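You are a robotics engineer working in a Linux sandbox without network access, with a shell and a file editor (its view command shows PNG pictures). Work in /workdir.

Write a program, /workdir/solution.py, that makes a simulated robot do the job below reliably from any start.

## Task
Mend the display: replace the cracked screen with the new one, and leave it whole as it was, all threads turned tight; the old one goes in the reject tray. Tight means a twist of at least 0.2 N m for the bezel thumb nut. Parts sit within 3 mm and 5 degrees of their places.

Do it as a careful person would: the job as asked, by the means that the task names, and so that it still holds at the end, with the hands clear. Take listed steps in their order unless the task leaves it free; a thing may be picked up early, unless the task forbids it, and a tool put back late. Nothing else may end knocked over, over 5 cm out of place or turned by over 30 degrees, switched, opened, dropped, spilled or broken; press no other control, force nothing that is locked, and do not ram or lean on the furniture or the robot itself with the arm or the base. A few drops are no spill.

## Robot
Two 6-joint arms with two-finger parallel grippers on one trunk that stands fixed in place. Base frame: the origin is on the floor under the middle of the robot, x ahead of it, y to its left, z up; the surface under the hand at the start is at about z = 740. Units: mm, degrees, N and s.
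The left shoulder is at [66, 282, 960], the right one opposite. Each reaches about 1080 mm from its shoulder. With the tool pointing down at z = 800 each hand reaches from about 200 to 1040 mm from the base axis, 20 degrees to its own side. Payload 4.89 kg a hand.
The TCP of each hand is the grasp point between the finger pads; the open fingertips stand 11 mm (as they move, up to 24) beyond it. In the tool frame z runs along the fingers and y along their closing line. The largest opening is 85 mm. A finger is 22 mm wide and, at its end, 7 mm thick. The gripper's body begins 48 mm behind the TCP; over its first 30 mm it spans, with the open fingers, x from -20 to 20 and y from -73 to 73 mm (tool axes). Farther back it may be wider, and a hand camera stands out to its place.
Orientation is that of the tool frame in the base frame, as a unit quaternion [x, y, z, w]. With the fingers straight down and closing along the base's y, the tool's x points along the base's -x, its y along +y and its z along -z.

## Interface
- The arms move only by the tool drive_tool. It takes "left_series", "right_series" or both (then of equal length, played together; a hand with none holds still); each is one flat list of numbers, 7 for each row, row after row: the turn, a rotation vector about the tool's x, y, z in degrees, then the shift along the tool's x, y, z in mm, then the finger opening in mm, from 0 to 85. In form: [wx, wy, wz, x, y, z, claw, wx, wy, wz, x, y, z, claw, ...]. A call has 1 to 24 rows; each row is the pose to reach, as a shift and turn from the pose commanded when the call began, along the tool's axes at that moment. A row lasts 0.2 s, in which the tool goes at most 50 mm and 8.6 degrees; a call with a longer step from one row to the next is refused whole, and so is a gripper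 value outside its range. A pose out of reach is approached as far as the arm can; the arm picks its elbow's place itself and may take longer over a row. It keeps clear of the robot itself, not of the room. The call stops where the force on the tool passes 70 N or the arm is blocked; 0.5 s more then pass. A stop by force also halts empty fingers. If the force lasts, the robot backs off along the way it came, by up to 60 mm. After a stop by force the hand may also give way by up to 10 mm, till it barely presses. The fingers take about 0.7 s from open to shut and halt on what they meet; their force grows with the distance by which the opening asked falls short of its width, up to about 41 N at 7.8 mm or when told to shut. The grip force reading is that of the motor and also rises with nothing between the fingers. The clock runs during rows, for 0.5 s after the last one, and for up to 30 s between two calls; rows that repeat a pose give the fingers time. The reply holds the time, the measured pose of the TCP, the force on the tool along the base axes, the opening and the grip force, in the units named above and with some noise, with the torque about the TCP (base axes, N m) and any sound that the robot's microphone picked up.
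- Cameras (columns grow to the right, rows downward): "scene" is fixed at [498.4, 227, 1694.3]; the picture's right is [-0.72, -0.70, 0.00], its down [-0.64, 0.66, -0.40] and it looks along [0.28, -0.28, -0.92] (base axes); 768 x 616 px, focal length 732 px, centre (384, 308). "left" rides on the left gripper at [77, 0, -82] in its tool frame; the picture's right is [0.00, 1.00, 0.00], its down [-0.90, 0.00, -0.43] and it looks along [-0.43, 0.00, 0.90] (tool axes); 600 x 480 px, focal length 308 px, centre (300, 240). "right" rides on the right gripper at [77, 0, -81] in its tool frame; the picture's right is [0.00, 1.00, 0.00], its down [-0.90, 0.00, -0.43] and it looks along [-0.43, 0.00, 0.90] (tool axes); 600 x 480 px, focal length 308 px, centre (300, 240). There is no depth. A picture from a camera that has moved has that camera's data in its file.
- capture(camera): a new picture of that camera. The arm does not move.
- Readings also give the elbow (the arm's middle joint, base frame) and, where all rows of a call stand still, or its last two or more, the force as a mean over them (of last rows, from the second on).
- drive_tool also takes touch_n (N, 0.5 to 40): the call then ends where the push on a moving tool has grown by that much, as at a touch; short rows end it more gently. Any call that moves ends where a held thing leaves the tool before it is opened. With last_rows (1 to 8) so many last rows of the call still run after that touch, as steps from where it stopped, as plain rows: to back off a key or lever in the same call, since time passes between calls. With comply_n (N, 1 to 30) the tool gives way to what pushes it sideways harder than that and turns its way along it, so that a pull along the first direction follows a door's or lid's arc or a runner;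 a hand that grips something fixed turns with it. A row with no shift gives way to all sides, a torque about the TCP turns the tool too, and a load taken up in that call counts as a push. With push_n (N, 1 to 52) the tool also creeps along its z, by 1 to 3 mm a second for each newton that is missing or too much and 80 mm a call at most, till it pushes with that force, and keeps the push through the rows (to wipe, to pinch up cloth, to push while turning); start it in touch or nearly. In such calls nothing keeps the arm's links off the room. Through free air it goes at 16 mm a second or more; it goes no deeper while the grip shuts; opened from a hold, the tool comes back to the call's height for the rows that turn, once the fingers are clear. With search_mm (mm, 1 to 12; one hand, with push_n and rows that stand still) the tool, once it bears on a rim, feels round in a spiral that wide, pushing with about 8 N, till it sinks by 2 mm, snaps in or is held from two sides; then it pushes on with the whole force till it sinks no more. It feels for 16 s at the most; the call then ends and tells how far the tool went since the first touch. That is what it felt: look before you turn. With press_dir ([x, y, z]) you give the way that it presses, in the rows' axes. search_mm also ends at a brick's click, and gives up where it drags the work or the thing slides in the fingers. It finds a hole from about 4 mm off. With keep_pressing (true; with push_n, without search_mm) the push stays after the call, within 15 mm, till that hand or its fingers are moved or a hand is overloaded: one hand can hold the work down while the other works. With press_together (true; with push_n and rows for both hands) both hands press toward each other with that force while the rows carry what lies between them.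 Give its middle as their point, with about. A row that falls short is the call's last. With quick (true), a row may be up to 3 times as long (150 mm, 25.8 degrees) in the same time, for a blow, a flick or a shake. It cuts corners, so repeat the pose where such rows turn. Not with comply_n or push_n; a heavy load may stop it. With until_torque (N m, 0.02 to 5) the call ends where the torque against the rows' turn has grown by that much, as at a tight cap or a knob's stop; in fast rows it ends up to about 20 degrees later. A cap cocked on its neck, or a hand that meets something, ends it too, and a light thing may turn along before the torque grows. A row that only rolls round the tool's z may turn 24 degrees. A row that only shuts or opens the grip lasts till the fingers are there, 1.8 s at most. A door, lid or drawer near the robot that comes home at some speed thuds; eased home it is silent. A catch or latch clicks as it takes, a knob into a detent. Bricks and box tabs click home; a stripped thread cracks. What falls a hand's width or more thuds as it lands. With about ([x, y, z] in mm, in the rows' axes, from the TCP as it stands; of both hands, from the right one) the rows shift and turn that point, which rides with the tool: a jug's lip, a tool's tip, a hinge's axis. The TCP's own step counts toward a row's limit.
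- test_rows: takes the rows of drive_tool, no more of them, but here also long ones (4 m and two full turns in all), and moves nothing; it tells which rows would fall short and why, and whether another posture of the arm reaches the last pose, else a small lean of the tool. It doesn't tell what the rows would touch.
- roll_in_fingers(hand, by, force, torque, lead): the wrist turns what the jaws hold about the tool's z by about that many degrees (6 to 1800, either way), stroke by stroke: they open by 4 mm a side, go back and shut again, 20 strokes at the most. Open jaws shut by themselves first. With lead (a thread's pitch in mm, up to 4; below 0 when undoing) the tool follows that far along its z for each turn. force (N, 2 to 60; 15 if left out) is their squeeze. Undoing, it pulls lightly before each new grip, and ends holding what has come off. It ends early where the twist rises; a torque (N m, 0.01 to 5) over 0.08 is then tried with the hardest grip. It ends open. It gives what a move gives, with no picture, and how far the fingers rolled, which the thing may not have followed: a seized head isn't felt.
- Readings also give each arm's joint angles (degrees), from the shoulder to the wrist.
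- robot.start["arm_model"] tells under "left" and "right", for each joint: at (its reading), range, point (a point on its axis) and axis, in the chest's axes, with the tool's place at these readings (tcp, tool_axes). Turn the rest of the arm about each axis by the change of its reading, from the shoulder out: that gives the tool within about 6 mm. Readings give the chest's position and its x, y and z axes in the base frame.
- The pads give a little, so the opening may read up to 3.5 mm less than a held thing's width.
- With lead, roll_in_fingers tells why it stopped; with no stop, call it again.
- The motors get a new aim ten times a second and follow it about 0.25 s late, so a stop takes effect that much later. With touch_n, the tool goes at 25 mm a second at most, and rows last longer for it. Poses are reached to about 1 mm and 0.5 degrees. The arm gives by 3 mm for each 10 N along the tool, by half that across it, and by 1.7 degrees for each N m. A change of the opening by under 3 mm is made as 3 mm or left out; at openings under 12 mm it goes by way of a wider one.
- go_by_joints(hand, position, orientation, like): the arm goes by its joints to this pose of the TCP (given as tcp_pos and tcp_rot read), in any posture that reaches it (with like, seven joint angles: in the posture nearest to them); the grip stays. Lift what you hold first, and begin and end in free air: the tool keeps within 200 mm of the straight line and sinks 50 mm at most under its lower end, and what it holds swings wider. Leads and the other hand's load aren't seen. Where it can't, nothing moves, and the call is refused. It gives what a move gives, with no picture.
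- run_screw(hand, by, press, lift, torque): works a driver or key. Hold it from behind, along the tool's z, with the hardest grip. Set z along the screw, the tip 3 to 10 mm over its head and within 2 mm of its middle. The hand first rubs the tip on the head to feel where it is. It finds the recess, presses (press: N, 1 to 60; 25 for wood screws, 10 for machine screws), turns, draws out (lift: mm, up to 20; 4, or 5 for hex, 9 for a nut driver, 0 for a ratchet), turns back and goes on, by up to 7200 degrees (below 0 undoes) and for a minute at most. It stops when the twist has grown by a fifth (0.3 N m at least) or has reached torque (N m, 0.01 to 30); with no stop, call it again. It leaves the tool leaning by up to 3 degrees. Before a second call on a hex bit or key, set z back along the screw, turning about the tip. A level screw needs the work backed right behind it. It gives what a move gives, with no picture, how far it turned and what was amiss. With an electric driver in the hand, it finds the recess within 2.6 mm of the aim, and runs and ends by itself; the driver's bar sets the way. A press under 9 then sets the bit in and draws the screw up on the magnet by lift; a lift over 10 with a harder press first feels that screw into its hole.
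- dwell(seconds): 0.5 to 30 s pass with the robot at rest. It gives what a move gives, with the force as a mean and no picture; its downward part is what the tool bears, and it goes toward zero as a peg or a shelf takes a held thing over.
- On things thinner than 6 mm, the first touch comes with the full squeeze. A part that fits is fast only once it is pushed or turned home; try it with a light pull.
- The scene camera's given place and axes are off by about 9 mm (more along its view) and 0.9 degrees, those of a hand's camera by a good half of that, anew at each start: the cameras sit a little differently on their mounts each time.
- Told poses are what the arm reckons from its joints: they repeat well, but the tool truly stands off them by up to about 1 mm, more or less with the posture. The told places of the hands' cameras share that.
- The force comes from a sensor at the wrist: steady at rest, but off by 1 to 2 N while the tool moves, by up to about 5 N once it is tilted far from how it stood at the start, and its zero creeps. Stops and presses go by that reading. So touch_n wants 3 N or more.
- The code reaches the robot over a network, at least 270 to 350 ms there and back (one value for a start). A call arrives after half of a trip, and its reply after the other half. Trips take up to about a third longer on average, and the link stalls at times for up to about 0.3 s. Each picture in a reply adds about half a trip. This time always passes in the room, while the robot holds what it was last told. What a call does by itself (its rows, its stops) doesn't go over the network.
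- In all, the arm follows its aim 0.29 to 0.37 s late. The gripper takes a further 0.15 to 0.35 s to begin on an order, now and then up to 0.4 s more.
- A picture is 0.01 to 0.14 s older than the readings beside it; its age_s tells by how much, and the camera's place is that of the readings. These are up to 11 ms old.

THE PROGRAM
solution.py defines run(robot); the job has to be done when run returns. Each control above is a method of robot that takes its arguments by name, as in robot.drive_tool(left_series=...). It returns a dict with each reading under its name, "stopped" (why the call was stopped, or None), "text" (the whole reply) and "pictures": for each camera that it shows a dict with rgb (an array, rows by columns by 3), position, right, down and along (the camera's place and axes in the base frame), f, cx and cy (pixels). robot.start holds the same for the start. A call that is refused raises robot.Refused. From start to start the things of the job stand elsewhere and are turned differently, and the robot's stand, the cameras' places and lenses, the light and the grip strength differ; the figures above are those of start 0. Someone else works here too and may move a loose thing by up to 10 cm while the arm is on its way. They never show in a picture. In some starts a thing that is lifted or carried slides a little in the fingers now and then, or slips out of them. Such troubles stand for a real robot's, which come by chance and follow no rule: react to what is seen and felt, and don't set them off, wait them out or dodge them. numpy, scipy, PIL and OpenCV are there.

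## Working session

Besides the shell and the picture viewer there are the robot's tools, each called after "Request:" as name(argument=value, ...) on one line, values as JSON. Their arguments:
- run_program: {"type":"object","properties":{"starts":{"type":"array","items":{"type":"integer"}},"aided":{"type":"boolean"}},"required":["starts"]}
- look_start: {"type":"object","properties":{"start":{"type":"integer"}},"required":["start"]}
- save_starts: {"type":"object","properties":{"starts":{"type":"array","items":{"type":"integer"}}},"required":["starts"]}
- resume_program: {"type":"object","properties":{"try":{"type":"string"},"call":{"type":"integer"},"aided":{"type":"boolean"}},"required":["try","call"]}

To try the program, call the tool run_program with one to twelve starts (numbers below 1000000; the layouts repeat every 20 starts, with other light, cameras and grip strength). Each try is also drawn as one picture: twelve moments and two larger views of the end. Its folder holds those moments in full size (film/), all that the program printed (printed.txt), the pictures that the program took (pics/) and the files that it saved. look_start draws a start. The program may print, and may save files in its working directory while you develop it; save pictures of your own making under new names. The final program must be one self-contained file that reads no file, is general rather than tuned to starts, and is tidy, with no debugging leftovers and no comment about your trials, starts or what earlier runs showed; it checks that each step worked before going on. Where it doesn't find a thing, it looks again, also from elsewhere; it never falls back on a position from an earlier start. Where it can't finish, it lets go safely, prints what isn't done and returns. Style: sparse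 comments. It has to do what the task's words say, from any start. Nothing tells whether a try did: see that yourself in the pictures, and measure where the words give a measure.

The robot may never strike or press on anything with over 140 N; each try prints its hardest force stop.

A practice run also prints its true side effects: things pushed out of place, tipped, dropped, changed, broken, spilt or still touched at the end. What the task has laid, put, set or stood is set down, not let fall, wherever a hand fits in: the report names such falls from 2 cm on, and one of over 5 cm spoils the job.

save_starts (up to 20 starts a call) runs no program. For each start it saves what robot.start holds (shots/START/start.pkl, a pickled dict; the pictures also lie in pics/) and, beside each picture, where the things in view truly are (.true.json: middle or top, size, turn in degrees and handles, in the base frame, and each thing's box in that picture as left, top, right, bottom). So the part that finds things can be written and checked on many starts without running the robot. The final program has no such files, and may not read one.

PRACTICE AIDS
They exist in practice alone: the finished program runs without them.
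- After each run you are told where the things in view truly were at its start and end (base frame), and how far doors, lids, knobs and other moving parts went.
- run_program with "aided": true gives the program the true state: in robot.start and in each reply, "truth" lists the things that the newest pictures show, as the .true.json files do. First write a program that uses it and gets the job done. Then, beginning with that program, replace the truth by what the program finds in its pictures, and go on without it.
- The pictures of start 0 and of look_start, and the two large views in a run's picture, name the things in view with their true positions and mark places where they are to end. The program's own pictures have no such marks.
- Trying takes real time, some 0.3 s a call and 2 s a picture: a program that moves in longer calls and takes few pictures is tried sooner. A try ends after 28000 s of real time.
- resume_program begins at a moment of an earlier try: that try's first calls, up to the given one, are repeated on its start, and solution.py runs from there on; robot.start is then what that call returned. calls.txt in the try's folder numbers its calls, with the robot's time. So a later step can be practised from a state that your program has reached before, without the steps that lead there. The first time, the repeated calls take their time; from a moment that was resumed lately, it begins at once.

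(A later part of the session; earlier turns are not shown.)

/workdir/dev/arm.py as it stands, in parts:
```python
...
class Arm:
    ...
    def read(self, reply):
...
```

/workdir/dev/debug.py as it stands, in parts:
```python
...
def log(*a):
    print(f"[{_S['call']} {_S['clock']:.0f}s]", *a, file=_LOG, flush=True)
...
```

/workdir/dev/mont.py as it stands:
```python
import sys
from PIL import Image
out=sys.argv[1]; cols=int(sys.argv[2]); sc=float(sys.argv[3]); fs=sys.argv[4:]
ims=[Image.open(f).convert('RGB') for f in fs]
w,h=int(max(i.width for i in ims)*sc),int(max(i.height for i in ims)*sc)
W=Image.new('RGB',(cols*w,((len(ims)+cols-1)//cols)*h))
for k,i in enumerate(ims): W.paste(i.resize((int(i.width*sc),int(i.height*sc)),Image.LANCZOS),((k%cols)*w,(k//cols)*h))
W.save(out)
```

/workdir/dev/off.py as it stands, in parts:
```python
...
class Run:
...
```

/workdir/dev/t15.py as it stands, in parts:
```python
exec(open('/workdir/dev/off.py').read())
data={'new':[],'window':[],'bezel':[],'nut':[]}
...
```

```bash
cd /workdir; cat dev/debug.py; cat dev/off.py; cat dev/sum.sh dev/brief.sh dev/calls.sh; cat dev/x_tight.py; ls runs; nproc
```

```text
# ================================================================ development add-on
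import time as _time, traceback as _tb, pickle as _pk, os as _os
from PIL import Image as _Image
np.set_printoptions(suppress=True, precision=2, linewidth=200)
_S = dict(clock=0, call=0, truth=[], n=0, ims=[], t0=_time.time())
_LOG = open('log.txt', 'w')
def log(*a):
    print(f"[{_S['call']} {_S['clock']:.0f}s]", *a, file=_LOG, flush=True)
def sp(p):
    if p is None: return 'None'
    return f'[{p.p[0]:.1f} {p.p[1]:.1f} {p.p[2]:.1f}] yaw {p.yaw:.2f} tilt {p.tilt:.2f}' + (f' sup {p.support:.2f}' if hasattr(p, 'support') else '')
def _draw(pose, text):
    view = pose.view; pts, seen, good, kind = pose.dbg
    im = (255 * (np.clip(view.rgb, 0, 255) / 255) ** 0.7) + (1 - view.clear[..., None]) * [30, 0, 30]
    im = im.clip(0, 255).astype('uint8')
    for u, s, g in zip(view.project(pose.at(pts)), seen, good):
        if s: cv2.circle(im, tuple(u.round().astype(int).tolist()), 0, (255, 255, 0) if g else (255, 0, 0), -1)
    cv2.putText(im, text, (2, 14), 0, 0.5, (255, 255, 255))
    _S['n'] += 1
    _Image.fromarray(im).save(f"fit_{_S['call']:04d}_{_S['n']:03d}.jpg", quality=90)
class _Robot:
    def __init__(s, r): s.r, s.start, s.Refused = r, r.start, r.Refused
    def __getattr__(s, name):
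        def call(**k):
            rep = getattr(s.r, name)(**k)
            _S['call'] += 1; _S['clock'] = rep.get('clock', _S['clock'])
            if rep.get('truth'): _S['truth'] = rep['truth']
            extra = [l for l in rep['text'].split('\n') if not l.startswith(('left_', 'right_', 'chest', 'clock', 'stopped', 'left joints allow', 'right joints allow')) and 'joints allow' not in l] if name != 'capture' else []
            if extra: log('   TEXT', ' | '.join(extra)[:300])
            return rep
        return call
_TN = {'bezel': 'display bezel', 'display': 'display bezel', 'window': 'display window', 'screen': 'screen', 'nut': 'bezel thumb nut', 'tray': 'reject tray', 'housing': 'display housing', 'empty housing': 'display housing'}
def _truth(kind, pose):
    c = [t for t in _S['truth'] if _TN.get(kind.name, '?') in t['name'] and 'centre' in t]
    if not c: return ''
    t = min(c, key=lambda t: np.linalg.norm(np.array(t['centre']) - pose.p))
    return f" TRUE {t['centre']} yaw {t['yaw']} tilt {t.get('tilt')} z {t.get('foot_top_z')}"
def _wrap(owner, name, after=None, before=None):
    f = owner[name] if isinstance(owner, dict) else getattr(owner, name)
    def g(*a, **k):
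        if before: before(*a, **k)
        r = f(*a, **k)
        if after: after(r, *a, **k)
        return r
    if isinstance(owner, dict): owner[name] = g
    else: setattr(owner, name, g)
_bf = best_fit
def best_fit(view, kind, guesses, *a, **k):
    used = []
    def gen():
        for g in guesses: used.append(g); yield g
    r = _bf(view, kind, gen(), *a, **k)
    log('  spot', kind.name, f'#{len(used)}', sp(r), _truth(kind, r or used[0]), '' if r else 'near ' + sp(used[0]))
    _draw(r or fit(view, kind, used[0]), f"{_S['call']} {kind.name} {sp(r)}")
    return r
_wrap(globals(), 'levelled', lambda r, f, kind, *a, **k: kind.slack is not LEVEL and log('  level', kind.name, sp(r) if r is not f else 'NOT LEVEL'))
_wrap(globals(), 'calibrate', lambda r, *a: log('  calib', r[0], sp(r[1]), round(r[2], 2)))
def _played(r, a, poses, turns=None, **k):
    log('   ', a.name[0], len(poses), k or '', 'claw', a.claw, 'tcp', a.pose.p, 'err', a.pose.p - a.aim.p, f'h {a.heading:.1f} tilt {a.pose.tilt:.1f}', 'F', a.force, 'M', a.moment, 'open', a.opening, (a.stopped or '')[:160])
_wrap(Arm, 'play', _played)
_wrap(Arm, 'lose', None, lambda a: log('  LOST', a.pose.p, a.opening, a.stopped))
def _swrap(name, after):
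    _wrap(Job, name, after); setattr(Job, name, staticmethod(getattr(Job, name)))
_swrap('lower', lambda r, *a, **k: log('  lowered: above by', round(r, 2)))
_swrap('check_grip', lambda r, arm: log('  grip', arm.grip.p, (arm.grip.R * FLIP.inv()).as_rotvec(degrees=True)))
_wrap(Job, 'measure_gap', lambda r, s, arm: log('  gap', arm.name, round(r, 2)))
_wrap(globals(), 'lies_at', lambda r, view, kind, t: (log('  lies_at', kind.name, r, _truth(kind, t)), _draw(fit(view, kind, t), f'lies {r}')))
def _step(s, step, arm, *a):
    log('STEP', arm.name, step.__name__, *[getattr(x, 'name', x) for x in a])
    _save(s)
_wrap(Job, 'attempt', None, _step)
def _plain(o):
    if isinstance(o, Pose): return ('pose', o.p, o.R.as_quat())
    if isinstance(o, Part): return ('part', o.name)
    return o
def _parts(s): return [*s.nuts.values(), s.bezel, s.window, s.old, s.new, s.tray, s.rails]
def _save(s):
    _S['step'] = _S.get('step', -1) + 1
    d = dict(call=_S['call'], step=_S['step'], busy=s.busy and s.busy.name,
             parts={p.name: {k: _plain(getattr(p, k)) for k in ('pose', 'home', 'target', 'gap')} for p in _parts(s)},
             arms={a.name: {k: _plain(getattr(a, k)) for k in ('aim', 'claw', 'mount', 'fix', 'site', 'load', 'grip')} for a in (s.left, s.right)})
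    _pk.dump(d, open(f"state_{_S['step']:02d}.pkl", 'wb')); log('STATE', _S['step'])
def _restore(s, d):
    un = lambda o: o if not isinstance(o, tuple) else Pose(o[1], Rot.from_quat(o[2])) if o[0] == 'pose' else [p for p in _parts(s) if p.name == o[1]][0]
    for p in _parts(s):
        for k, v in d['parts'][p.name].items(): setattr(p, k, un(v))
    for a in (s.left, s.right):
        for k, v in d['arms'][a.name].items(): setattr(a, k, un(v))
    s.busy = d['busy'] and getattr(s, d['busy'])
    _S['step'] = d['step'] - 1; _S['call'] = d['call']
    all_steps = s.steps()
    s.steps = lambda: all_steps[d['step']:_STOP]
_oldinit = Retry.__init__
def _retry(self, *a): _oldinit(self, *a); log('RETRY', *a)
Retry.__init__ = _retry
_run = run
def run(robot):
    r = _Robot(robot)
    if _RESUME:
        d = _pk.loads(_RESUME)
        pics = dict(robot.start.get('pictures', {}))
        r.start = dict(d['start'], **{k: v for k, v in robot.start.items() if k.startswith(('left_', 'right_', 'stopped'))})
        _wrap(Job, '__init__', lambda _, s, rob: _restore(s, d))
    try:
        _run(r)
    except Exception:
        _tb.print_exc(); log(_tb.format_exc())
    print('sim', _S['clock'], 'real', round(_time.time() - _S['t0']), 'calls', _S['call'])
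import sys,time,pickle,glob,re; sys.path.insert(0,'/workdir/dev')
exec(open('/workdir/dev/vision.py').read()); from util import load,sp,draw,sheet
np.set_printoptions(suppress=True,precision=2,linewidth=200)
def un(o): return Pose(o[1],Rot.from_quat(o[2]))
class Run:
    def __init__(s,d):
        s.d=d; s.st=pickle.load(open(sorted(glob.glob(d+'/state_*.pkl'))[-1],'rb'))['arms']
        caps=[int(l.split()[0]) for l in open(d+'/calls.txt') if 'capture' in l]
        fs=sorted([f for f in glob.glob(d+'/pics/*.png') if '/000_' not in f],key=lambda f:int(f.split('/')[-1].split('_')[0]))
        s.pic=dict(zip(caps[len(caps)-len(fs):],fs)); s.log=[(int(l[1:].split()[0]),re.sub(' +',' ',l)) for l in open(d+'/log.txt') if l[0]=='[']
    def tcp(s,call,a):
        l=[l for c,l in s.log if c<=call and re.match(r'\[\d+ \d+s\] '+a[0]+r' \d+ ',l)][-1]
        return np.array(re.search(r'tcp \[(.*?)\]',l).group(1).split(),float),float(re.search(r'open ([-\d.]+)',l).group(1)),float(re.search(r' h ([-\d.]+)',l).group(1))
    def view(s,call):
        f=s.pic[call]; a='left' if 'left' in f else 'right'; pic=load(f); m=un(s.st[a]['mount'])
        p,o,_=s.tcp(call,a); tool=Pose(p,camera_pose(pic).R*m.R.inv())
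        v=View(pic,tool*m,s.st[a]['fix']); v.hide_gripper(tool,o); v.tool=tool; v.arm=a; v.site=un(s.st[a]['site']); return v
def ppose(l):
    m=re.search(r'\[([-\d. ]+)\] yaw ([-\d.]+)',l[8:]); return flat(np.array(m.group(1).split(),float),float(m.group(2)))
#!/bin/bash
# sum.sh run_dirs... : one-line-per-step summary
for d in "$@"; do echo "== $d"; grep -E "RETRY|LOST|STEP|lowered|gap |Traceback|Error|TEXT|DROP" $d/log.txt | sed -E 's/  */ /g; s/lowered: above by/v/; s/^\[([0-9]+) [0-9]+s\] (RETRY|LOST|DROP)/<\1> \2/; s/^\[[0-9]+ [0-9]+s\] //; s/STEP (l|r)(eft|ight) /| \1./; s/gap (left|right)/g/; s/\.survey//; s/remove_nut/off/; s/ (empty )?housing//; s/tighten [0-9.]+/t/' | cut -c1-100 | tr '\n' ' '; echo; done
#!/bin/bash
# brief.sh run_dir : log without plain moves
grep -v "^\[[0-9]* [0-9]*s\]     [lr] \|STATE" $1/log.txt | cut -c1-${2:-150}
#!/bin/bash
# calls.sh run_dir from to
awk -v a=$2 -v b=$3 '{n=substr($1,2)+0; if (n>=a && n<=b) print}' $1/log.txt | sed 's/  */ /g' | cut -c1-${4:-200}

def _height(s, arm):
    nut = hanging(arm.site.at([0, STUD * arm.side, NUT_TOP + tip(0)]), arm.outward)
    if arm.claw == 0 and arm.opening > 5: arm.set_claw(NUT_GAP)
    arm.move(arm.aim.at_height(nut.p[2] + 12))
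    arm.move(nut.raised(12), 0)
    arm.move(nut.raised(-5), step=2, touch=4)
    arm.lift(-1)
    h = arm.pose.p[2] - nut.p[2]
    log('HEIGHT', arm.name, round(h, 2), arm.force)
    arm.lift(12)
    return h
def _onto(s, arm, h):
    arm.travel(arm.site.at([0, STUD * arm.side, NUT_TOP + tip(26) + 10]), arm.outward, NUT_GAP)
    arm.move(arm.aim.raised(-10 - NUT.bite + h), step=3, touch=5)
def _spin(s, arm, total):
    while total > 1:
        a = min(total, STROKE); s.regrip_nut(arm, STROKE / 2)
        arm.roll(-a, 23.6, -a / 360, until_torque=0.15); total -= a
        if arm.stopped: log('SPIN STOP', total); break
def _creep(s, arm, limit, step, n=40):
    s.regrip_nut(arm, STROKE / 2); arm.feel(); h0 = arm.heading
    for i in range(n):
        goal = arm.aim.nudged([0, 0, 0, 0, 0, step]); arm.play([goal] * 3)
        log('CREEP', arm.name, round(h0 - arm.heading, 1), arm.moment[2], arm.force[2], arm.opening)
        if arm.moment[2] > limit: break
    arm.set_claw(NUT_GAP); arm.feel(); log('OPEN', arm.moment)
def _exp(robot):
    s = Job(robot); L, R = s.left, s.right
    _spin(s, L, 5 * 330); h = _height(s, L); _onto(s, L, h); _spin(s, L, (h - 0.25) * 360); hl = _height(s, L)
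    s.retire(L)
    s.start_nut(R)
    _spin(s, R, 5 * 330); h = _height(s, R); _onto(s, R, h); _spin(s, R, (h - 0.25) * 360); h = _height(s, R)
    _onto(s, R, h); _creep(s, R, 0.12, 8); _height(s, R); s.retire(R)
    _onto(s, L, hl); _creep(s, L, 0.35, 8); _height(s, L); s.retire(L)
    _onto(s, R, 0); _creep(s, R, 0.35, 3); _height(s, R); s.retire(R)
    _onto(s, L, 0); _creep(s, L, 0.35, 3); _height(s, L); s.retire(L)
    _onto(s, R, 0); _creep(s, R, 2.0, 6, 30); _height(s, R); s.retire(R)
_run = _exp
002_start0
003_start0
004_start0
005_start0
006_start0
007_start0
007_start3
007_start5
008_start0
008_start14
009_start0
009_start14
009_start9
010_start0
010_start1
010_start14
010_start2
010_start3
010_start9
011_start0
012_start10
012_start11
012_start12
012_start13
012_start14
012_start15
012_start16
012_start4
012_start5
012_start6
012_start7
012_start8
2
```

```bash
cd /workdir; cat runs/012_start14/log.txt | cut -c1-260 | tail -90
```

```text
[231 549s]     r 6 {'touch_n': 4} claw 0 tcp [863.    1.3 809.1] err [ 0.06 -0.27 -0.37] h 270.0 tilt 2.1 F [-0.3  0.7 -0.8] M [-0.12 -0.06  0.01] open 42.0 
[232 551s]     r 17 {'touch_n': 3.5} claw 0 tcp [863.6   1.9 808.2] err [0.66 0.33 0.  ] h 270.0 tilt 1.9 F [-0.6  0.4  1. ] M [ 0.04 -0.1   0.03] open 42.0 stopped in row 5 (right hand): the force on the tool changed by as much as was asked; the commanded pos
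[232 551s]   lowered: above by 14.73
[233 553s]     r 3  claw 0 tcp [862.7   1.5 811.8] err [-0.24 -0.07 -0.4 ] h 270.0 tilt 2.1 F [ 0.    0.38 -0.61] M [-0.1   0.   -0.01] open 42.0 
[234 553s]   spot screen #63 [863.2 17.5 797.4] yaw 269.26 tilt 2.00 sup 0.60  TRUE [862.0, 27.0, 791.0] yaw -90.0 tilt 2 z [784.0, 798.0] 
[234 553s]   level screen NOT LEVEL
[234 553s]   grip [-16.49  -0.57  13.85] [-0.04 -4.1   0.7 ]
[235 556s]     r 3  claw 0 tcp [863.2   9.  810.5] err [ 0.72 -0.14  2.22] h 270.5 tilt 3.8 F [-0.21 -0.61  2.87] M [ 0.23 -0.01 -0.03] open 42.0 
[236 557s]     r 1 {'touch_n': 4} claw 0 tcp [864.    9.5 810.1] err [1.52 0.36 2.82] h 270.7 tilt 3.5 F [-0.7 -0.6  5. ] M [ 0.38 -0.03  0.05] open 42.0 
[237 559s]     r 17 {'touch_n': 3.5} claw 0 tcp [863.1   9.7 807.6] err [0.62 0.56 0.32] h 270.6 tilt 3.7 F [-0.1  0.9 -0.1] M [-0.05  0.02  0.  ] open 42.0 stopped in row 5 (right hand): the force on the tool changed by as much as was asked; the commanded pos
[237 559s]   lowered: above by 16.32
[238 561s]     r 3  claw 0 tcp [862.2   8.8 812.4] err [-0.28 -0.34  1.12] h 270.7 tilt 4.4 F [-0.18  0.27 -0.61] M [-0.02 -0.01 -0.01] open 42.0 
[239 561s]   spot screen #63 [863.2 18.4 801.0] yaw 269.83 tilt 2.40 sup 0.56  TRUE [862.0, 34.0, 792.0] yaw -89.0 tilt 2 z [784.0, 799.0] 
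[239 561s]   level screen NOT LEVEL
[239 561s]   grip [-10.4   -1.09  10.62] [-0.08 -6.81  0.8 ]
[240 564s]     r 3  claw 0 tcp [860.9  14.7 810.1] err [0. 0. 0.] h 270.6 tilt 5.6 F [ 0.21 -0.84  4.37] M [ 0.36  0.09 -0.04] open 42.0 it fell short
[240 564s] RETRY the right arm was stopped: it fell short
[241 566s]     r 3  claw 0 tcp [858.8  13.3 823.8] err [-2.1 -1.4 -3.5] h 270.6 tilt 6.4 F [-0.33  0.16 -0.23] M [-0.04 -0.03 -0.02] open 42.0 
[242 566s]   spot screen #63 [860.3 17.4 814.1] yaw 269.40 tilt 2.51 sup 0.54  TRUE [859.0, 38.0, 802.0] yaw -89.0 tilt 4 z [793.0, 811.0] 
[242 566s]   level screen NOT LEVEL
[242 566s]   grip [-5.16 -1.45  9.16] [-0.09 -8.91  1.25]
[243 570s]    TEXT right hand out of reach, approached as far as the arm can: row 1 (row 1: joint 3 at its end (1 is at the shoulder); short by 2.0 mm and 3.0 degrees)
[243 570s]     r 3  claw 0 tcp [858.9  13.4 823.9] err [-1.64 -1.56 -2.93] h 270.6 tilt 6.4 F [ 0.   0.3 -0.1] M [-0.03  0.   -0.02] open 42.0 
[244 572s]     r 1 {'touch_n': 6} claw 0 tcp [858.4  18.7 820.6] err [0. 0. 0.] h 271.1 tilt 6.3 F [ 0.3  0.  -0.4] M [-0.01  0.04 -0.02] open 42.0 it fell short
[244 572s] RETRY the right arm was stopped: it fell short
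[245 573s]    TEXT right hand out of reach, approached as far as the arm can: row 1 (row 1: joint 3 at its end (1 is at the shoulder); short by 7.0 mm and 0.0 degrees)
[245 573s]     r 3  claw 0 tcp [858.3  18.6 820.6] err [0. 0. 0.] h 271.1 tilt 6.3 F [ 0.2 -0.3 -0.5] M [ 0.04  0.03 -0.01] open 42.0 it fell short
[245 573s] RETRY the right arm was stopped: it fell short
[246 575s]     r 3  claw 0 tcp [857.4  18.3 827.6] err [-0.9  -0.3   0.42] h 271.1 tilt 6.3 F [-0.13  0.19 -0.85] M [-0.05  0.05 -0.03] open 42.0 
[247 575s]   spot screen #63 [859.1 18.1 818.8] yaw 269.60 tilt 5.04 sup 0.54  TRUE [857.0, 43.0, 806.0] yaw -89.0 tilt 4 z [797.0, 815.0] 
[247 575s]   grip [-0.75 -1.54  8.81] [ -0.1  -11.23   1.6 ]
[248 578s]    TEXT right hand out of reach, approached as far as the arm can: row 1 (row 1: joint 3 at its end (1 is at the shoulder); short by 2.0 mm and 5.0 degrees)
[248 578s]     r 3  claw 0 tcp [857.3  18.3 827.5] err [-1.14 -1.07  0.34] h 271.1 tilt 6.3 F [ 0.  -0.1 -0.8] M [ 0.02  0.01 -0.02] open 42.0 
[249 580s]    TEXT right hand out of reach, approached as far as the arm can: row 1 (row 1: joint 3 at its end (1 is at the shoulder); short by 6.0 mm and 0.0 degrees)
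[249 580s]     r 1 {'touch_n': 6} claw 0 tcp [857.5  19.9 825.6] err [0. 0. 0.] h 271.1 tilt 6.3 F [-0.6  0.4 -0.6] M [-0.07 -0.09  0.01] open 42.0 it fell short
[249 580s] RETRY the right arm was stopped: it fell short
[250 581s]     r 3  claw 0 tcp [857.2  20.1 829.4] err [-0.3   0.2   0.44] h 271.1 tilt 6.3 F [-0.13  0.27 -0.86] M [-0.04 -0.01 -0.01] open 42.0 
[251 581s]   spot screen #63 [859.1 18.2 821.4] yaw 269.51 tilt 5.57 sup 0.53  TRUE [857.0, 45.0, 808.0] yaw -89.0 tilt 4 z [798.0, 817.0] 
[251 581s]   grip [ 1.08 -1.68  8.19] [ -0.1  -11.68   1.7 ]
[252 585s]    TEXT right hand out of reach, approached as far as the arm can: row 1 (row 1: joint 3 at its end (1 is at the shoulder); short by 2.0 mm and 5.0 degrees)
[252 585s]     r 3  claw 0 tcp [856.2  19.6 829. ] err [-1.44 -1.06  0.23] h 271.0 tilt 7.0 F [-0.4  0.4  0.3] M [-0.06 -0.06 -0.01] open 42.0 
[253 587s]    TEXT right hand out of reach, approached as far as the arm can: row 2 (row 2: joint 3 at its end (1 is at the shoulder); short by 6.0 mm and 0.0 degrees)
[253 587s]     r 2 {'touch_n': 6} claw 0 tcp [856.8  20.7 826.1] err [0. 0. 0.] h 271.1 tilt 7.2 F [-0.9 -3.2  0. ] M [-0.1  -0.05  0.02] open 42.0 it fell short
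[253 587s] RETRY the right arm was stopped: it fell short
[254 588s]     r 3  claw 0 tcp [857.2  21.1 827.3] err [ 0.4   0.4  -0.49] h 271.0 tilt 7.3 F [-0.63 -2.81 -0.54] M [-0.06 -0.09  0.  ] open 42.0 
[255 588s]   spot screen #63 [859.0 19.3 818.5] yaw 269.48 tilt 5.58 sup 0.54  TRUE [857.0, 45.0, 805.0] yaw -89.0 tilt 5 z [795.0, 816.0] 
[255 588s]   grip [ 0.72 -1.53  8.99] [  0.02 -12.39   1.79]
[256 592s]    TEXT right hand out of reach, approached as far as the arm can: row 1 (row 1: joint 3 at its end (1 is at the shoulder); short by 2.0 mm and 5.0 degrees)
[256 592s]     r 3  claw 0 tcp [855.6  21.2 826.9] err [-1.44 -0.31 -0.73] h 271.3 tilt 7.7 F [-0.4 -2.5 -0.2] M [-0.09 -0.01  0.  ] open 42.0 
[257 593s]    TEXT right hand out of reach, approached as far as the arm can: row 1 (row 1: joint 3 at its end (1 is at the shoulder); short by 7.0 mm and 0.0 degrees)
[257 593s]     r 1 {'touch_n': 6} claw 0 tcp [856.6  21.  826.4] err [0. 0. 0.] h 271.2 tilt 7.7 F [-0.8 -6.5  1.3] M [-0.04  0.06  0.04] open 42.0 it fell short
[257 593s] RETRY the right arm was stopped: it fell short
[258 595s]     r 3  claw 0 tcp [856.1  21.2 827.4] err [-0.5   0.2  -1.54] h 271.0 tilt 7.8 F [ 0.51 -4.44 -1.  ] M [-0.2   0.02 -0.05] open 42.0 
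[259 595s]   spot screen #63 [857.9 19.5 819.0] yaw 269.65 tilt 4.41 sup 0.53  TRUE [856.0, 45.0, 805.0] yaw -89.0 tilt 6 z [794.0, 816.0] 
[259 595s]   grip [ 0.55 -1.57  8.59] [ -0.09 -11.74   1.67]
[260 599s]    TEXT right hand out of reach, approached as far as the arm can: row 1 (row 1: joint 3 at its end (1 is at the shoulder); short by 2.0 mm and 4.0 degrees)
[260 599s]     r 3  claw 0 tcp [856.1  21.4 828. ] err [-0.73 -0.21 -0.85] h 271.3 tilt 7.9 F [ 1.3 -4.3  0.5] M [-0.08 -0.02 -0.14] open 42.0 
[261 600s]    TEXT right hand out of reach, approached as far as the arm can: row 1 (row 1: joint 3 at its end (1 is at the shoulder); short by 7.0 mm and 0.0 degrees)
[261 600s]     r 1 {'touch_n': 6} claw 0 tcp [856.6  21.4 827.3] err [0. 0. 0.] h 271.6 tilt 7.9 F [-0.8 -7.   2.3] M [ 0.03 -0.01  0.02] open 42.0 it fell short
[261 600s] RETRY the right arm was stopped: it fell short
[262 600s]   spot screen #63 [858.4 19.8 818.3] yaw 270.02 tilt 4.95 sup 0.57  TRUE [856.0, 45.0, 805.0] yaw -88.0 tilt 6 z [794.0, 816.0] 
[262 600s]   grip [ 0.47 -1.47  9.21] [ -0.22 -12.35   1.81]
[263 604s]    TEXT right hand out of reach, approached as far as the arm can: row 1 (row 1: joint 3 at its end (1 is at the shoulder); short by 2.0 mm and 4.0 degrees)
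[263 604s]     r 3  claw 0 tcp [855.9  21.3 826.6] err [-0.94 -0.83 -0.58] h 271.1 tilt 8.2 F [ 0.2 -7.3  1.9] M [-0.02  0.   -0.07] open 42.0 
[264 605s]    TEXT right hand out of reach, approached as far as the arm can: row 1 (row 1: joint 3 at its end (1 is at the shoulder); short by 6.0 mm and 0.0 degrees)
[264 605s]     r 1 {'touch_n': 6} claw 0 tcp [856.7  21.9 825.8] err [0. 0. 0.] h 271.3 tilt 8.3 F [-0.9 -7.3  3.1] M [-0.04 -0.05  0.  ] open 42.0 it fell short
[264 605s] RETRY the right arm was stopped: it fell short
[265 606s]     r 3  claw 0 tcp [855.5  22.1 826.3] err [-1.2  0.2 -2.4] h 270.9 tilt 8.5 F [ 1.61 -5.81  0.  ] M [-0.2  -0.06 -0.17] open 42.0 
[266 606s]   spot screen #63 [857.6 20.5 818.8] yaw 269.68 tilt 3.00 sup 0.52  TRUE [856.0, 46.0, 804.0] yaw -89.0 tilt 7 z [792.0, 816.0] 
[266 606s]   grip [ 0.56 -1.77  7.7 ] [ -0.33 -10.73   1.47]
[267 610s]    TEXT right hand out of reach, approached as far as the arm can: row 1 (row 1: joint 3 at its end (1 is at the shoulder); short by 1.0 mm and 3.0 degrees)
[267 610s]     r 3  claw 0 tcp [855.   21.7 826.6] err [-1.94 -0.55 -2.08] h 271.0 tilt 8.9 F [ 1.6 -4.9  0.7] M [-0.2  -0.01 -0.17] open 42.0 
[268 612s]    TEXT right hand out of reach, approached as far as the arm can: row 1 (row 1: joint 3 at its end (1 is at the shoulder); short by 7.0 mm and 0.0 degrees)
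[268 612s]     r 1 {'touch_n': 6} claw 0 tcp [855.6  22.7 825.9] err [0. 0. 0.] h 271.4 tilt 8.6 F [-0.4 -7.   2.9] M [-0.08  0.02 -0.03] open 42.0 it fell short
[268 612s] RETRY the right arm was stopped: it fell short
[269 612s]   spot screen #63 [857.7 20.9 819.0] yaw 270.07 tilt 2.67 sup 0.58  TRUE [856.0, 46.0, 803.0] yaw -88.0 tilt 7 z [791.0, 815.0] 
[269 612s]   grip [ 0.79 -1.86  7.14] [ -0.44 -10.37   1.51]
[270 616s]     r 3  claw 0 tcp [854.3  21.8 825. ] err [-1.51 -1.15 -0.89] h 270.7 tilt 9.0 F [ 1.3  -6.44  1.73] M [-0.03 -0.08 -0.22] open 42.0 
[271 617s]    TEXT right hand out of reach, approached as far as the arm can: row 1 (row 1: joint 3 at its end (1 is at the shoulder); short by 6.0 mm and 0.0 degrees)
[271 617s]     r 1 {'touch_n': 6} claw 0 tcp [855.1  23.1 823.4] err [0. 0. 0.] h 271.2 tilt 8.8 F [-0.8 -7.7  3.3] M [ 0.09 -0.08 -0.02] open 42.0 it fell short
[271 617s] RETRY the right arm was stopped: it fell short
[272 617s]   spot screen #63 [857.5 21.5 818.3] yaw 270.02 tilt 1.78 sup 0.57  TRUE [855.0, 47.0, 801.0] yaw -89.0 tilt 7 z [788.0, 813.0] 
[272 617s]   grip [ 0.88 -2.2   5.36] [-0.35 -8.48  1.37]
[273 624s]     r 18 {'touch_n': 6} claw 0 tcp [857.  -64.9 823.3] err [-0.71 -0.06  1.89] h 270.9 tilt 8.5 F [-0.8 -0.2  0.7] M [ 0.02 -0.08  0.  ] open 42.0 stopped in row 11 (right hand): the force on the tool changed by as much as was asked; the commanded p
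[274 626s]     r 3  claw 0 tcp [857.  -64.6 833.1] err [-0.71  0.24  1.69] h 271.0 tilt 8.4 F [-0.31  0.27 -0.45] M [-0.07 -0.03 -0.03] open 42.0 
[274 626s] RETRY something is in the way of the new screen
[275 628s]     r 20 {'touch_n': 3.5} claw 0 tcp [857.1 -64.6 823.3] err [-0.61  0.24  0.  ] h 271.0 tilt 8.4 F [-0.2 -0.1  1.3] M [ 0.06 -0.04  0.01] open 42.0 stopped in row 8 (right hand): the force on the tool changed by as much as was asked; the commanded 
[276 630s]     r 1  claw 54 tcp [857.1 -64.6 823.3] err [-0.61  0.24  0.  ] h 271.0 tilt 8.4 F [-0.3  -0.16  0.91] M [ 0.07 -0.01  0.  ] open 53.9 
[277 632s]     r 4  claw 54 tcp [857.  -64.6 837. ] err [-0.71  0.24 -0.3 ] h 271.0 tilt 8.4 F [-0.32 -0.13  0.14] M [ 0.07 -0.09 -0.01] open 53.9 
[278 636s]     r 15  claw 85 tcp [ 688.9 -305.7  946.3] err [-2.96 -0.21 -2.98] h 180.0 tilt 1.1 F [-0.04  0.11  0.29] M [-0.01  0.03 -0.01] open 84.7 
```

```bash
cd /workdir; bash dev/brief.sh runs/012_start14 200 | awk '{n=substr($1,2)+0; if (n>=195 && n<=240) print}' | sed 's/  */ /g'; ls runs/012_start14 | grep -E "fit_02[0-3]"
```

```text
[196 460s] spot screen #63 [863.2 26.1 814.5] yaw 269.92 tilt 0.21 sup 0.59 TRUE [863.0, 26.0, 811.0] yaw -90.0 tilt 0 z [806.0, 815.0] 
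[196 460s] level screen [863.1 26.3 814.6] yaw 269.94 tilt 0.00 sup 0.63
[196 460s] grip [-26.06 -0.21 16.14] [ 0.14 -0.16 0.13]
[198 471s] spot screen #63 [862.3 -153.3 814.3] yaw 269.87 tilt 0.07 sup 0.73 TRUE [862.0, -154.0, 810.0] yaw -90.0 tilt 0 z [806.0, 815.0] 
[198 471s] level screen [862.3 -153.4 814.4] yaw 269.86 tilt 0.00 sup 0.73
[198 471s] grip [-26.08 -0.18 16.14] [ 0.17 -0.15 0.19]
[200 480s] spot screen #63 [941.9 -237.0 792.4] yaw 269.94 tilt 0.54 sup 0.79 TRUE [942.0, -237.0, 789.0] yaw -90.0 tilt 0 z [784.0, 793.0] 
[200 480s] level screen [941.9 -236.5 792.7] yaw 269.83 tilt 0.00 sup 0.66
[200 480s] grip [-26.19 -0.22 16.14] [ 0.16 -0.15 0.21]
[201 480s] spot tray #5 [942.7 -236.2 775.3] yaw 89.41 tilt 0.00 sup 0.50 TRUE [943.0, -235.0, 763.0] yaw -90.0 tilt 0 z [750.0, 776.0] 
[202 480s] spot screen #63 [941.9 -237.1 792.5] yaw 269.94 tilt 0.48 sup 0.82 TRUE [942.0, -237.0, 789.0] yaw -90.0 tilt 0 z [784.0, 793.0] 
[202 480s] level screen [941.8 -236.4 792.7] yaw 269.86 tilt 0.00 sup 0.68
[202 480s] grip [-26.2 -0.21 16.14] [ 0.16 -0.15 0.18]
[204 487s] spot screen #63 [942.1 -237.1 792.3] yaw 269.42 tilt 0.37 sup 0.75 TRUE [942.0, -237.0, 788.0] yaw -90.0 tilt 0 z [784.0, 793.0] 
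[204 487s] level screen [942.1 -236.4 792.4] yaw 269.39 tilt 0.00 sup 0.64
[204 487s] grip [-26.14 -0.21 16.14] [ 0.15 -0.18 0.17]
[206 494s] lowered: above by -0.11
[211 501s] spot tray #1 [942.7 -236.4 775.3] yaw 89.81 tilt 0.00 sup 1.00 TRUE [943.0, -235.0, 763.0] yaw -90.0 tilt 0 z [750.0, 776.0] 
[213 503s] spot screen #1 [942.7 -236.8 761.4] yaw 269.39 tilt 0.70 sup 0.91 TRUE [943.0, -236.0, 758.0] yaw -90.0 tilt 0 z [754.0, 763.0] 
[213 503s] level screen [942.7 -237.1 762.3] yaw 269.36 tilt 0.00 sup 0.91
[213 503s] STEP right refit new screen empty housing
[215 507s] spot empty housing #1 [863.0 24.7 767.3] yaw 89.83 tilt 0.00 sup 0.81 TRUE [863.0, 26.0, 774.0] yaw -90.0 tilt 0 z [750.0, 798.0] 
[217 511s] spot screen #49 [802.9 -236.1 767.5] yaw 89.73 tilt 0.36 sup 0.77 TRUE [803.0, -235.0, 763.0] yaw -90.0 tilt 0 z [759.0, 768.0] 
[217 511s] level screen [802.9 -235.5 767.3] yaw 89.73 tilt 0.00 sup 0.73
[226 528s] spot screen #63 [802.6 -235.1 791.9] yaw 269.64 tilt 0.40 sup 0.80 TRUE [803.0, -235.0, 788.0] yaw -90.0 tilt 0 z [784.0, 793.0] 
[226 528s] level screen [802.6 -234.5 791.9] yaw 269.67 tilt 0.00 sup 0.73
[226 528s] grip [-27.05 -0.03 16.3 ] [ 0.02 -0.27 -0.15]
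[228 535s] spot screen #63 [862.6 -153.8 814.3] yaw 269.67 tilt 0.09 sup 0.72 TRUE [863.0, -154.0, 811.0] yaw -90.0 tilt 0 z [806.0, 815.0] 
[228 535s] level screen [862.6 -153.7 814.3] yaw 269.67 tilt 0.00 sup 0.70
[228 535s] grip [-27.18 -0.03 16.3 ] [ 0.03 -0.28 -0.17]
[230 545s] spot screen #63 [863.1 20.9 813.9] yaw 269.32 tilt 1.88 sup 0.52 TRUE [863.0, 24.0, 810.0] yaw -90.0 tilt 0 z [806.0, 815.0] 
[230 545s] level screen NOT LEVEL
[230 545s] grip [-23.76 -0.09 16.3 ] [ 0.03 -2.17 0.19]
[232 551s] lowered: above by 14.73
[234 553s] spot screen #63 [863.2 17.5 797.4] yaw 269.26 tilt 2.00 sup 0.60 TRUE [862.0, 27.0, 791.0] yaw -90.0 tilt 2 z [784.0, 798.0] 
[234 553s] level screen NOT LEVEL
[234 553s] grip [-16.49 -0.57 13.85] [-0.04 -4.1 0.7 ]
[237 559s] lowered: above by 16.32
[239 561s] spot screen #63 [863.2 18.4 801.0] yaw 269.83 tilt 2.40 sup 0.56 TRUE [862.0, 34.0, 792.0] yaw -89.0 tilt 2 z [784.0, 799.0] 
[239 561s] level screen NOT LEVEL
[239 561s] grip [-10.4 -1.09 10.62] [-0.08 -6.81 0.8 ]
[240 564s] RETRY the right arm was stopped: it fell short
fit_0200_035.jpg
fit_0201_036.jpg
fit_0202_037.jpg
fit_0204_038.jpg
fit_0211_039.jpg
fit_0213_040.jpg
fit_0215_041.jpg
fit_0217_042.jpg
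fit_0226_043.jpg
fit_0228_044.jpg
fit_0230_045.jpg
fit_0234_046.jpg
fit_0239_047.jpg
```

```bash
cd /workdir; R=runs/012_start14; python dev/mont.py /tmp/m.png 2 1.3 $R/fit_0226_043.jpg $R/fit_0228_044.jpg $R/fit_0230_045.jpg $R/fit_0234_046.jpg
```

```text
(no output)
```

View /tmp/m.png

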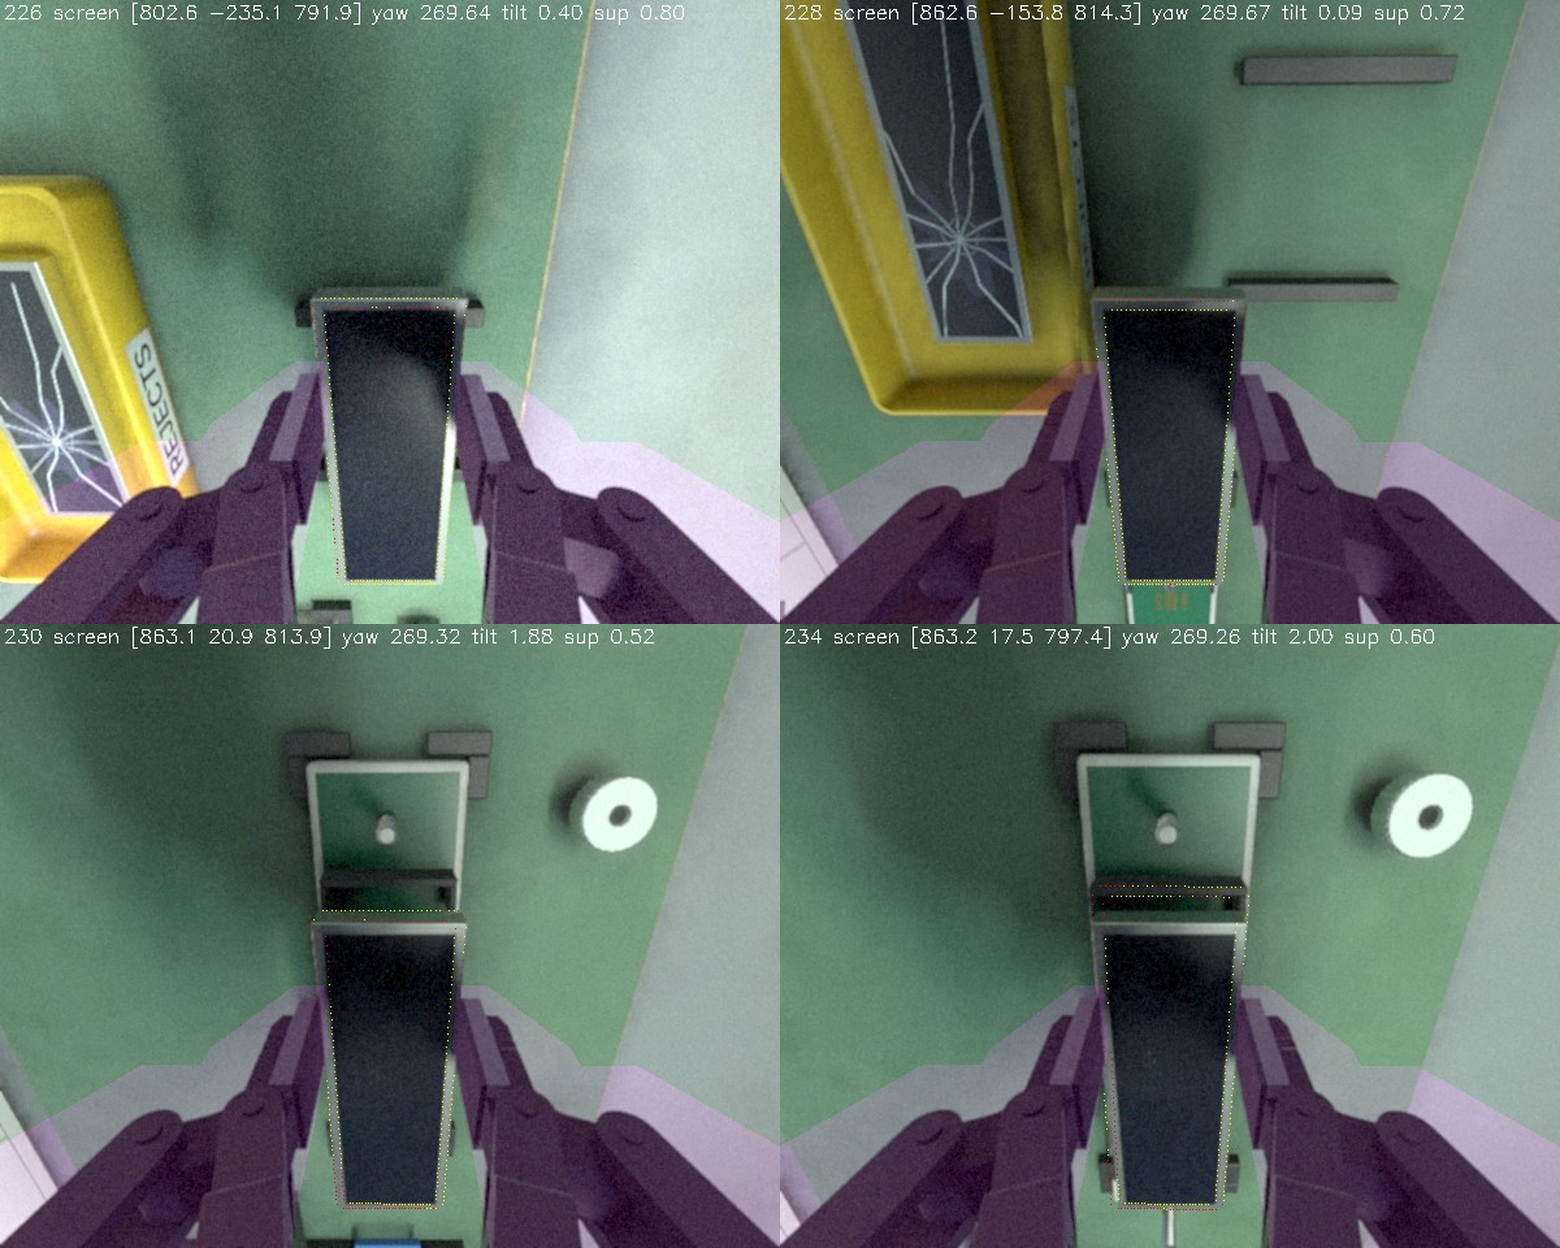

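```bash
cd /workdir; cat > dev/t16.py <<'EOF'
exec(open('/workdir/dev/off.py').read())
import glob
for d in sorted(glob.glob('runs/01[02]_start*')):
    R=Run(d); prev=None; out=[]
    for i,(c,l) in enumerate(R.log):
        if 'STEP' in l or 'LOST' in l or 'RETRY' in l: prev=None
        if ' grip [' in l:
            v=np.array(re.findall(r'-?\d+\.\d*',l[l.index('grip'):]),float)
            sp_=[x for cc,x in R.log[i-3:i] if 'spot' in x][-1]
            if prev is not None and (np.abs(v-prev)[[0,2]].max()>0.9 or np.abs(v-prev)[4]>0.9):
                out.append(f"  {c} d={v-prev} {sp_[sp_.index('spot'):].strip()[:170]}")
            prev=v
    print(d,len(out)); print('\n'.join(out[:8]))
EOF
python dev/t16.py
```

```text
runs/010_start0 0

runs/010_start1 1
  146 d=[ 0.14 -0.16 -0.93 -1.1  -0.62  0.  ] spot bezel #34 [896.8 226.9 800.9] yaw 90.02 tilt 1.26 sup 0.67 TRUE [897.0, 227.0, 792.0] yaw -90.0 tilt 0 z [783.0, 801.0]
runs/010_start14 0

runs/010_start2 1
  259 d=[-0.02 -0.28  4.67 -1.49 -0.24  0.04] spot bezel #4 [662.8 76.2 816.9] yaw 90.38 tilt 1.84 sup 0.83 TRUE [663.0, 76.0, 809.0] yaw -90.0 tilt 0 z [801.0, 818.0]
runs/010_start3 0

runs/010_start9 0

runs/012_start10 1
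  291 d=[0.06 0.02 2.13 0.   0.3  0.02] spot screen #1 [714.0 -152.4 813.1] yaw 270.30 tilt 0.27 sup 0.92 TRUE [714.0, -152.0, 808.0] yaw -90.0 tilt 1 z [803.0, 813.0]
runs/012_start11 3
  129 d=[-4.07  0.41 -0.02  0.   -4.   -0.  ] spot nut #63 [683.4 155.7 804.3] yaw 89.96 tilt 4.29 sup 0.79 TRUE [683.0, 159.0, 797.0] yaw 164.0 tilt 0 z [787.0, 807.0]
  248 d=[ 3.78 -0.05 -1.85  0.   -1.46  0.13] spot screen #5 [762.7 71.1 795.3] yaw 269.86 tilt 1.46 sup 0.91 TRUE [763.0, 73.0, 789.0] yaw -90.0 tilt 0 z [785.0, 794.0]
  253 d=[-3.63  0.05  1.08  0.    1.4  -0.09] spot screen #2 [762.5 78.9 795.3] yaw 270.44 tilt 1.06 sup 0.91 TRUE [763.0, 77.0, 790.0] yaw -90.0 tilt 1 z [785.0, 796.0]
runs/012_start12 2
  82 d=[-3.54 -0.22  0.01  0.14  0.13  0.  ] spot nut #1 [583.6 -5.8 803.0] yaw 270.23 tilt 0.19 sup 0.86 TRUE [584.0, -9.0, 796.0] yaw -44.0 tilt 0 z [786.0, 806.0]
  242 d=[ 0.3   0.06 -0.44  0.    0.93  0.03] spot screen #63 [662.9 74.1 815.2] yaw 270.10 tilt 0.94 sup 0.74 TRUE [663.0, 74.0, 811.0] yaw -90.0 tilt 0 z [806.0, 816.0]
runs/012_start13 0

runs/012_start14 3
  230 d=[ 3.42 -0.06  0.    0.   -1.89  0.36] spot screen #63 [863.1 20.9 813.9] yaw 269.32 tilt 1.88 sup 0.52 TRUE [863.0, 24.0, 810.0] yaw -90.0 tilt 0 z [806.0, 815.0]
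  234 d=[ 7.27 -0.48 -2.45 -0.07 -1.93  0.51] spot screen #63 [863.2 17.5 797.4] yaw 269.26 tilt 2.00 sup 0.60 TRUE [862.0, 27.0, 791.0] yaw -90.0 tilt 2 z [784.0, 798.0]
  239 d=[ 6.09 -0.52 -3.23 -0.04 -2.71  0.1 ] spot screen #63 [863.2 18.4 801.0] yaw 269.83 tilt 2.40 sup 0.56 TRUE [862.0, 34.0, 792.0] yaw -89.0 tilt 2 z [784.0, 799.0]
runs/012_start15 0

runs/012_start16 0

runs/012_start4 2
  231 d=[ 4.02  0.23 -1.63  0.05 -1.74 -0.3 ] spot screen #63 [713.6 21.6 795.4] yaw 270.35 tilt 1.73 sup 0.76 TRUE [714.0, 25.0, 789.0] yaw -90.0 tilt 0 z [785.0, 794.0]
  236 d=[-3.96 -0.23  1.37  0.    1.72  0.33] spot screen #63 [713.9 30.0 795.5] yaw 270.02 tilt 1.49 sup 0.75 TRUE [714.0, 29.0, 791.0] yaw -90.0 tilt 1 z [785.0, 797.0]
runs/012_start5 0

runs/012_start6 0

runs/012_start7 0

runs/012_start8 2
  202 d=[-0.01 -0.03 -1.03  0.   -1.05  0.07] spot screen #1 [743.3 -184.0 794.2] yaw 270.02 tilt 1.06 sup 0.91 TRUE [743.0, -185.0, 789.0] yaw -90.0 tilt 0 z [784.0, 793.0]
  204 d=[ 0.06  0.05  0.63  0.    1.   -0.04] spot screen #1 [743.2 -184.0 792.3] yaw 270.06 tilt 1.09 sup 0.93 TRUE [743.0, -185.0, 788.0] yaw -90.0 tilt 1 z [782.0, 793.0]
```

```bash
cd /workdir; python - <<'EOF'
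import glob
from PIL import Image
fs=[glob.glob(f'runs/012_start{s}/fit_{c:04d}_*.jpg')[0] for s,c in ((11,248),(11,253),(4,231),(11,129),(12,82),(10,291))]
ims=[Image.open(f).crop((180,140,420,480)).resize((480,680),Image.LANCZOS) for f in fs]
W=Image.new('RGB',(480*3,680*2))
for i,im in enumerate(ims): W.paste(im,(i%3*480,i//3*680))
W.save('/tmp/m.png')
EOF
```

```text
(no output)
```

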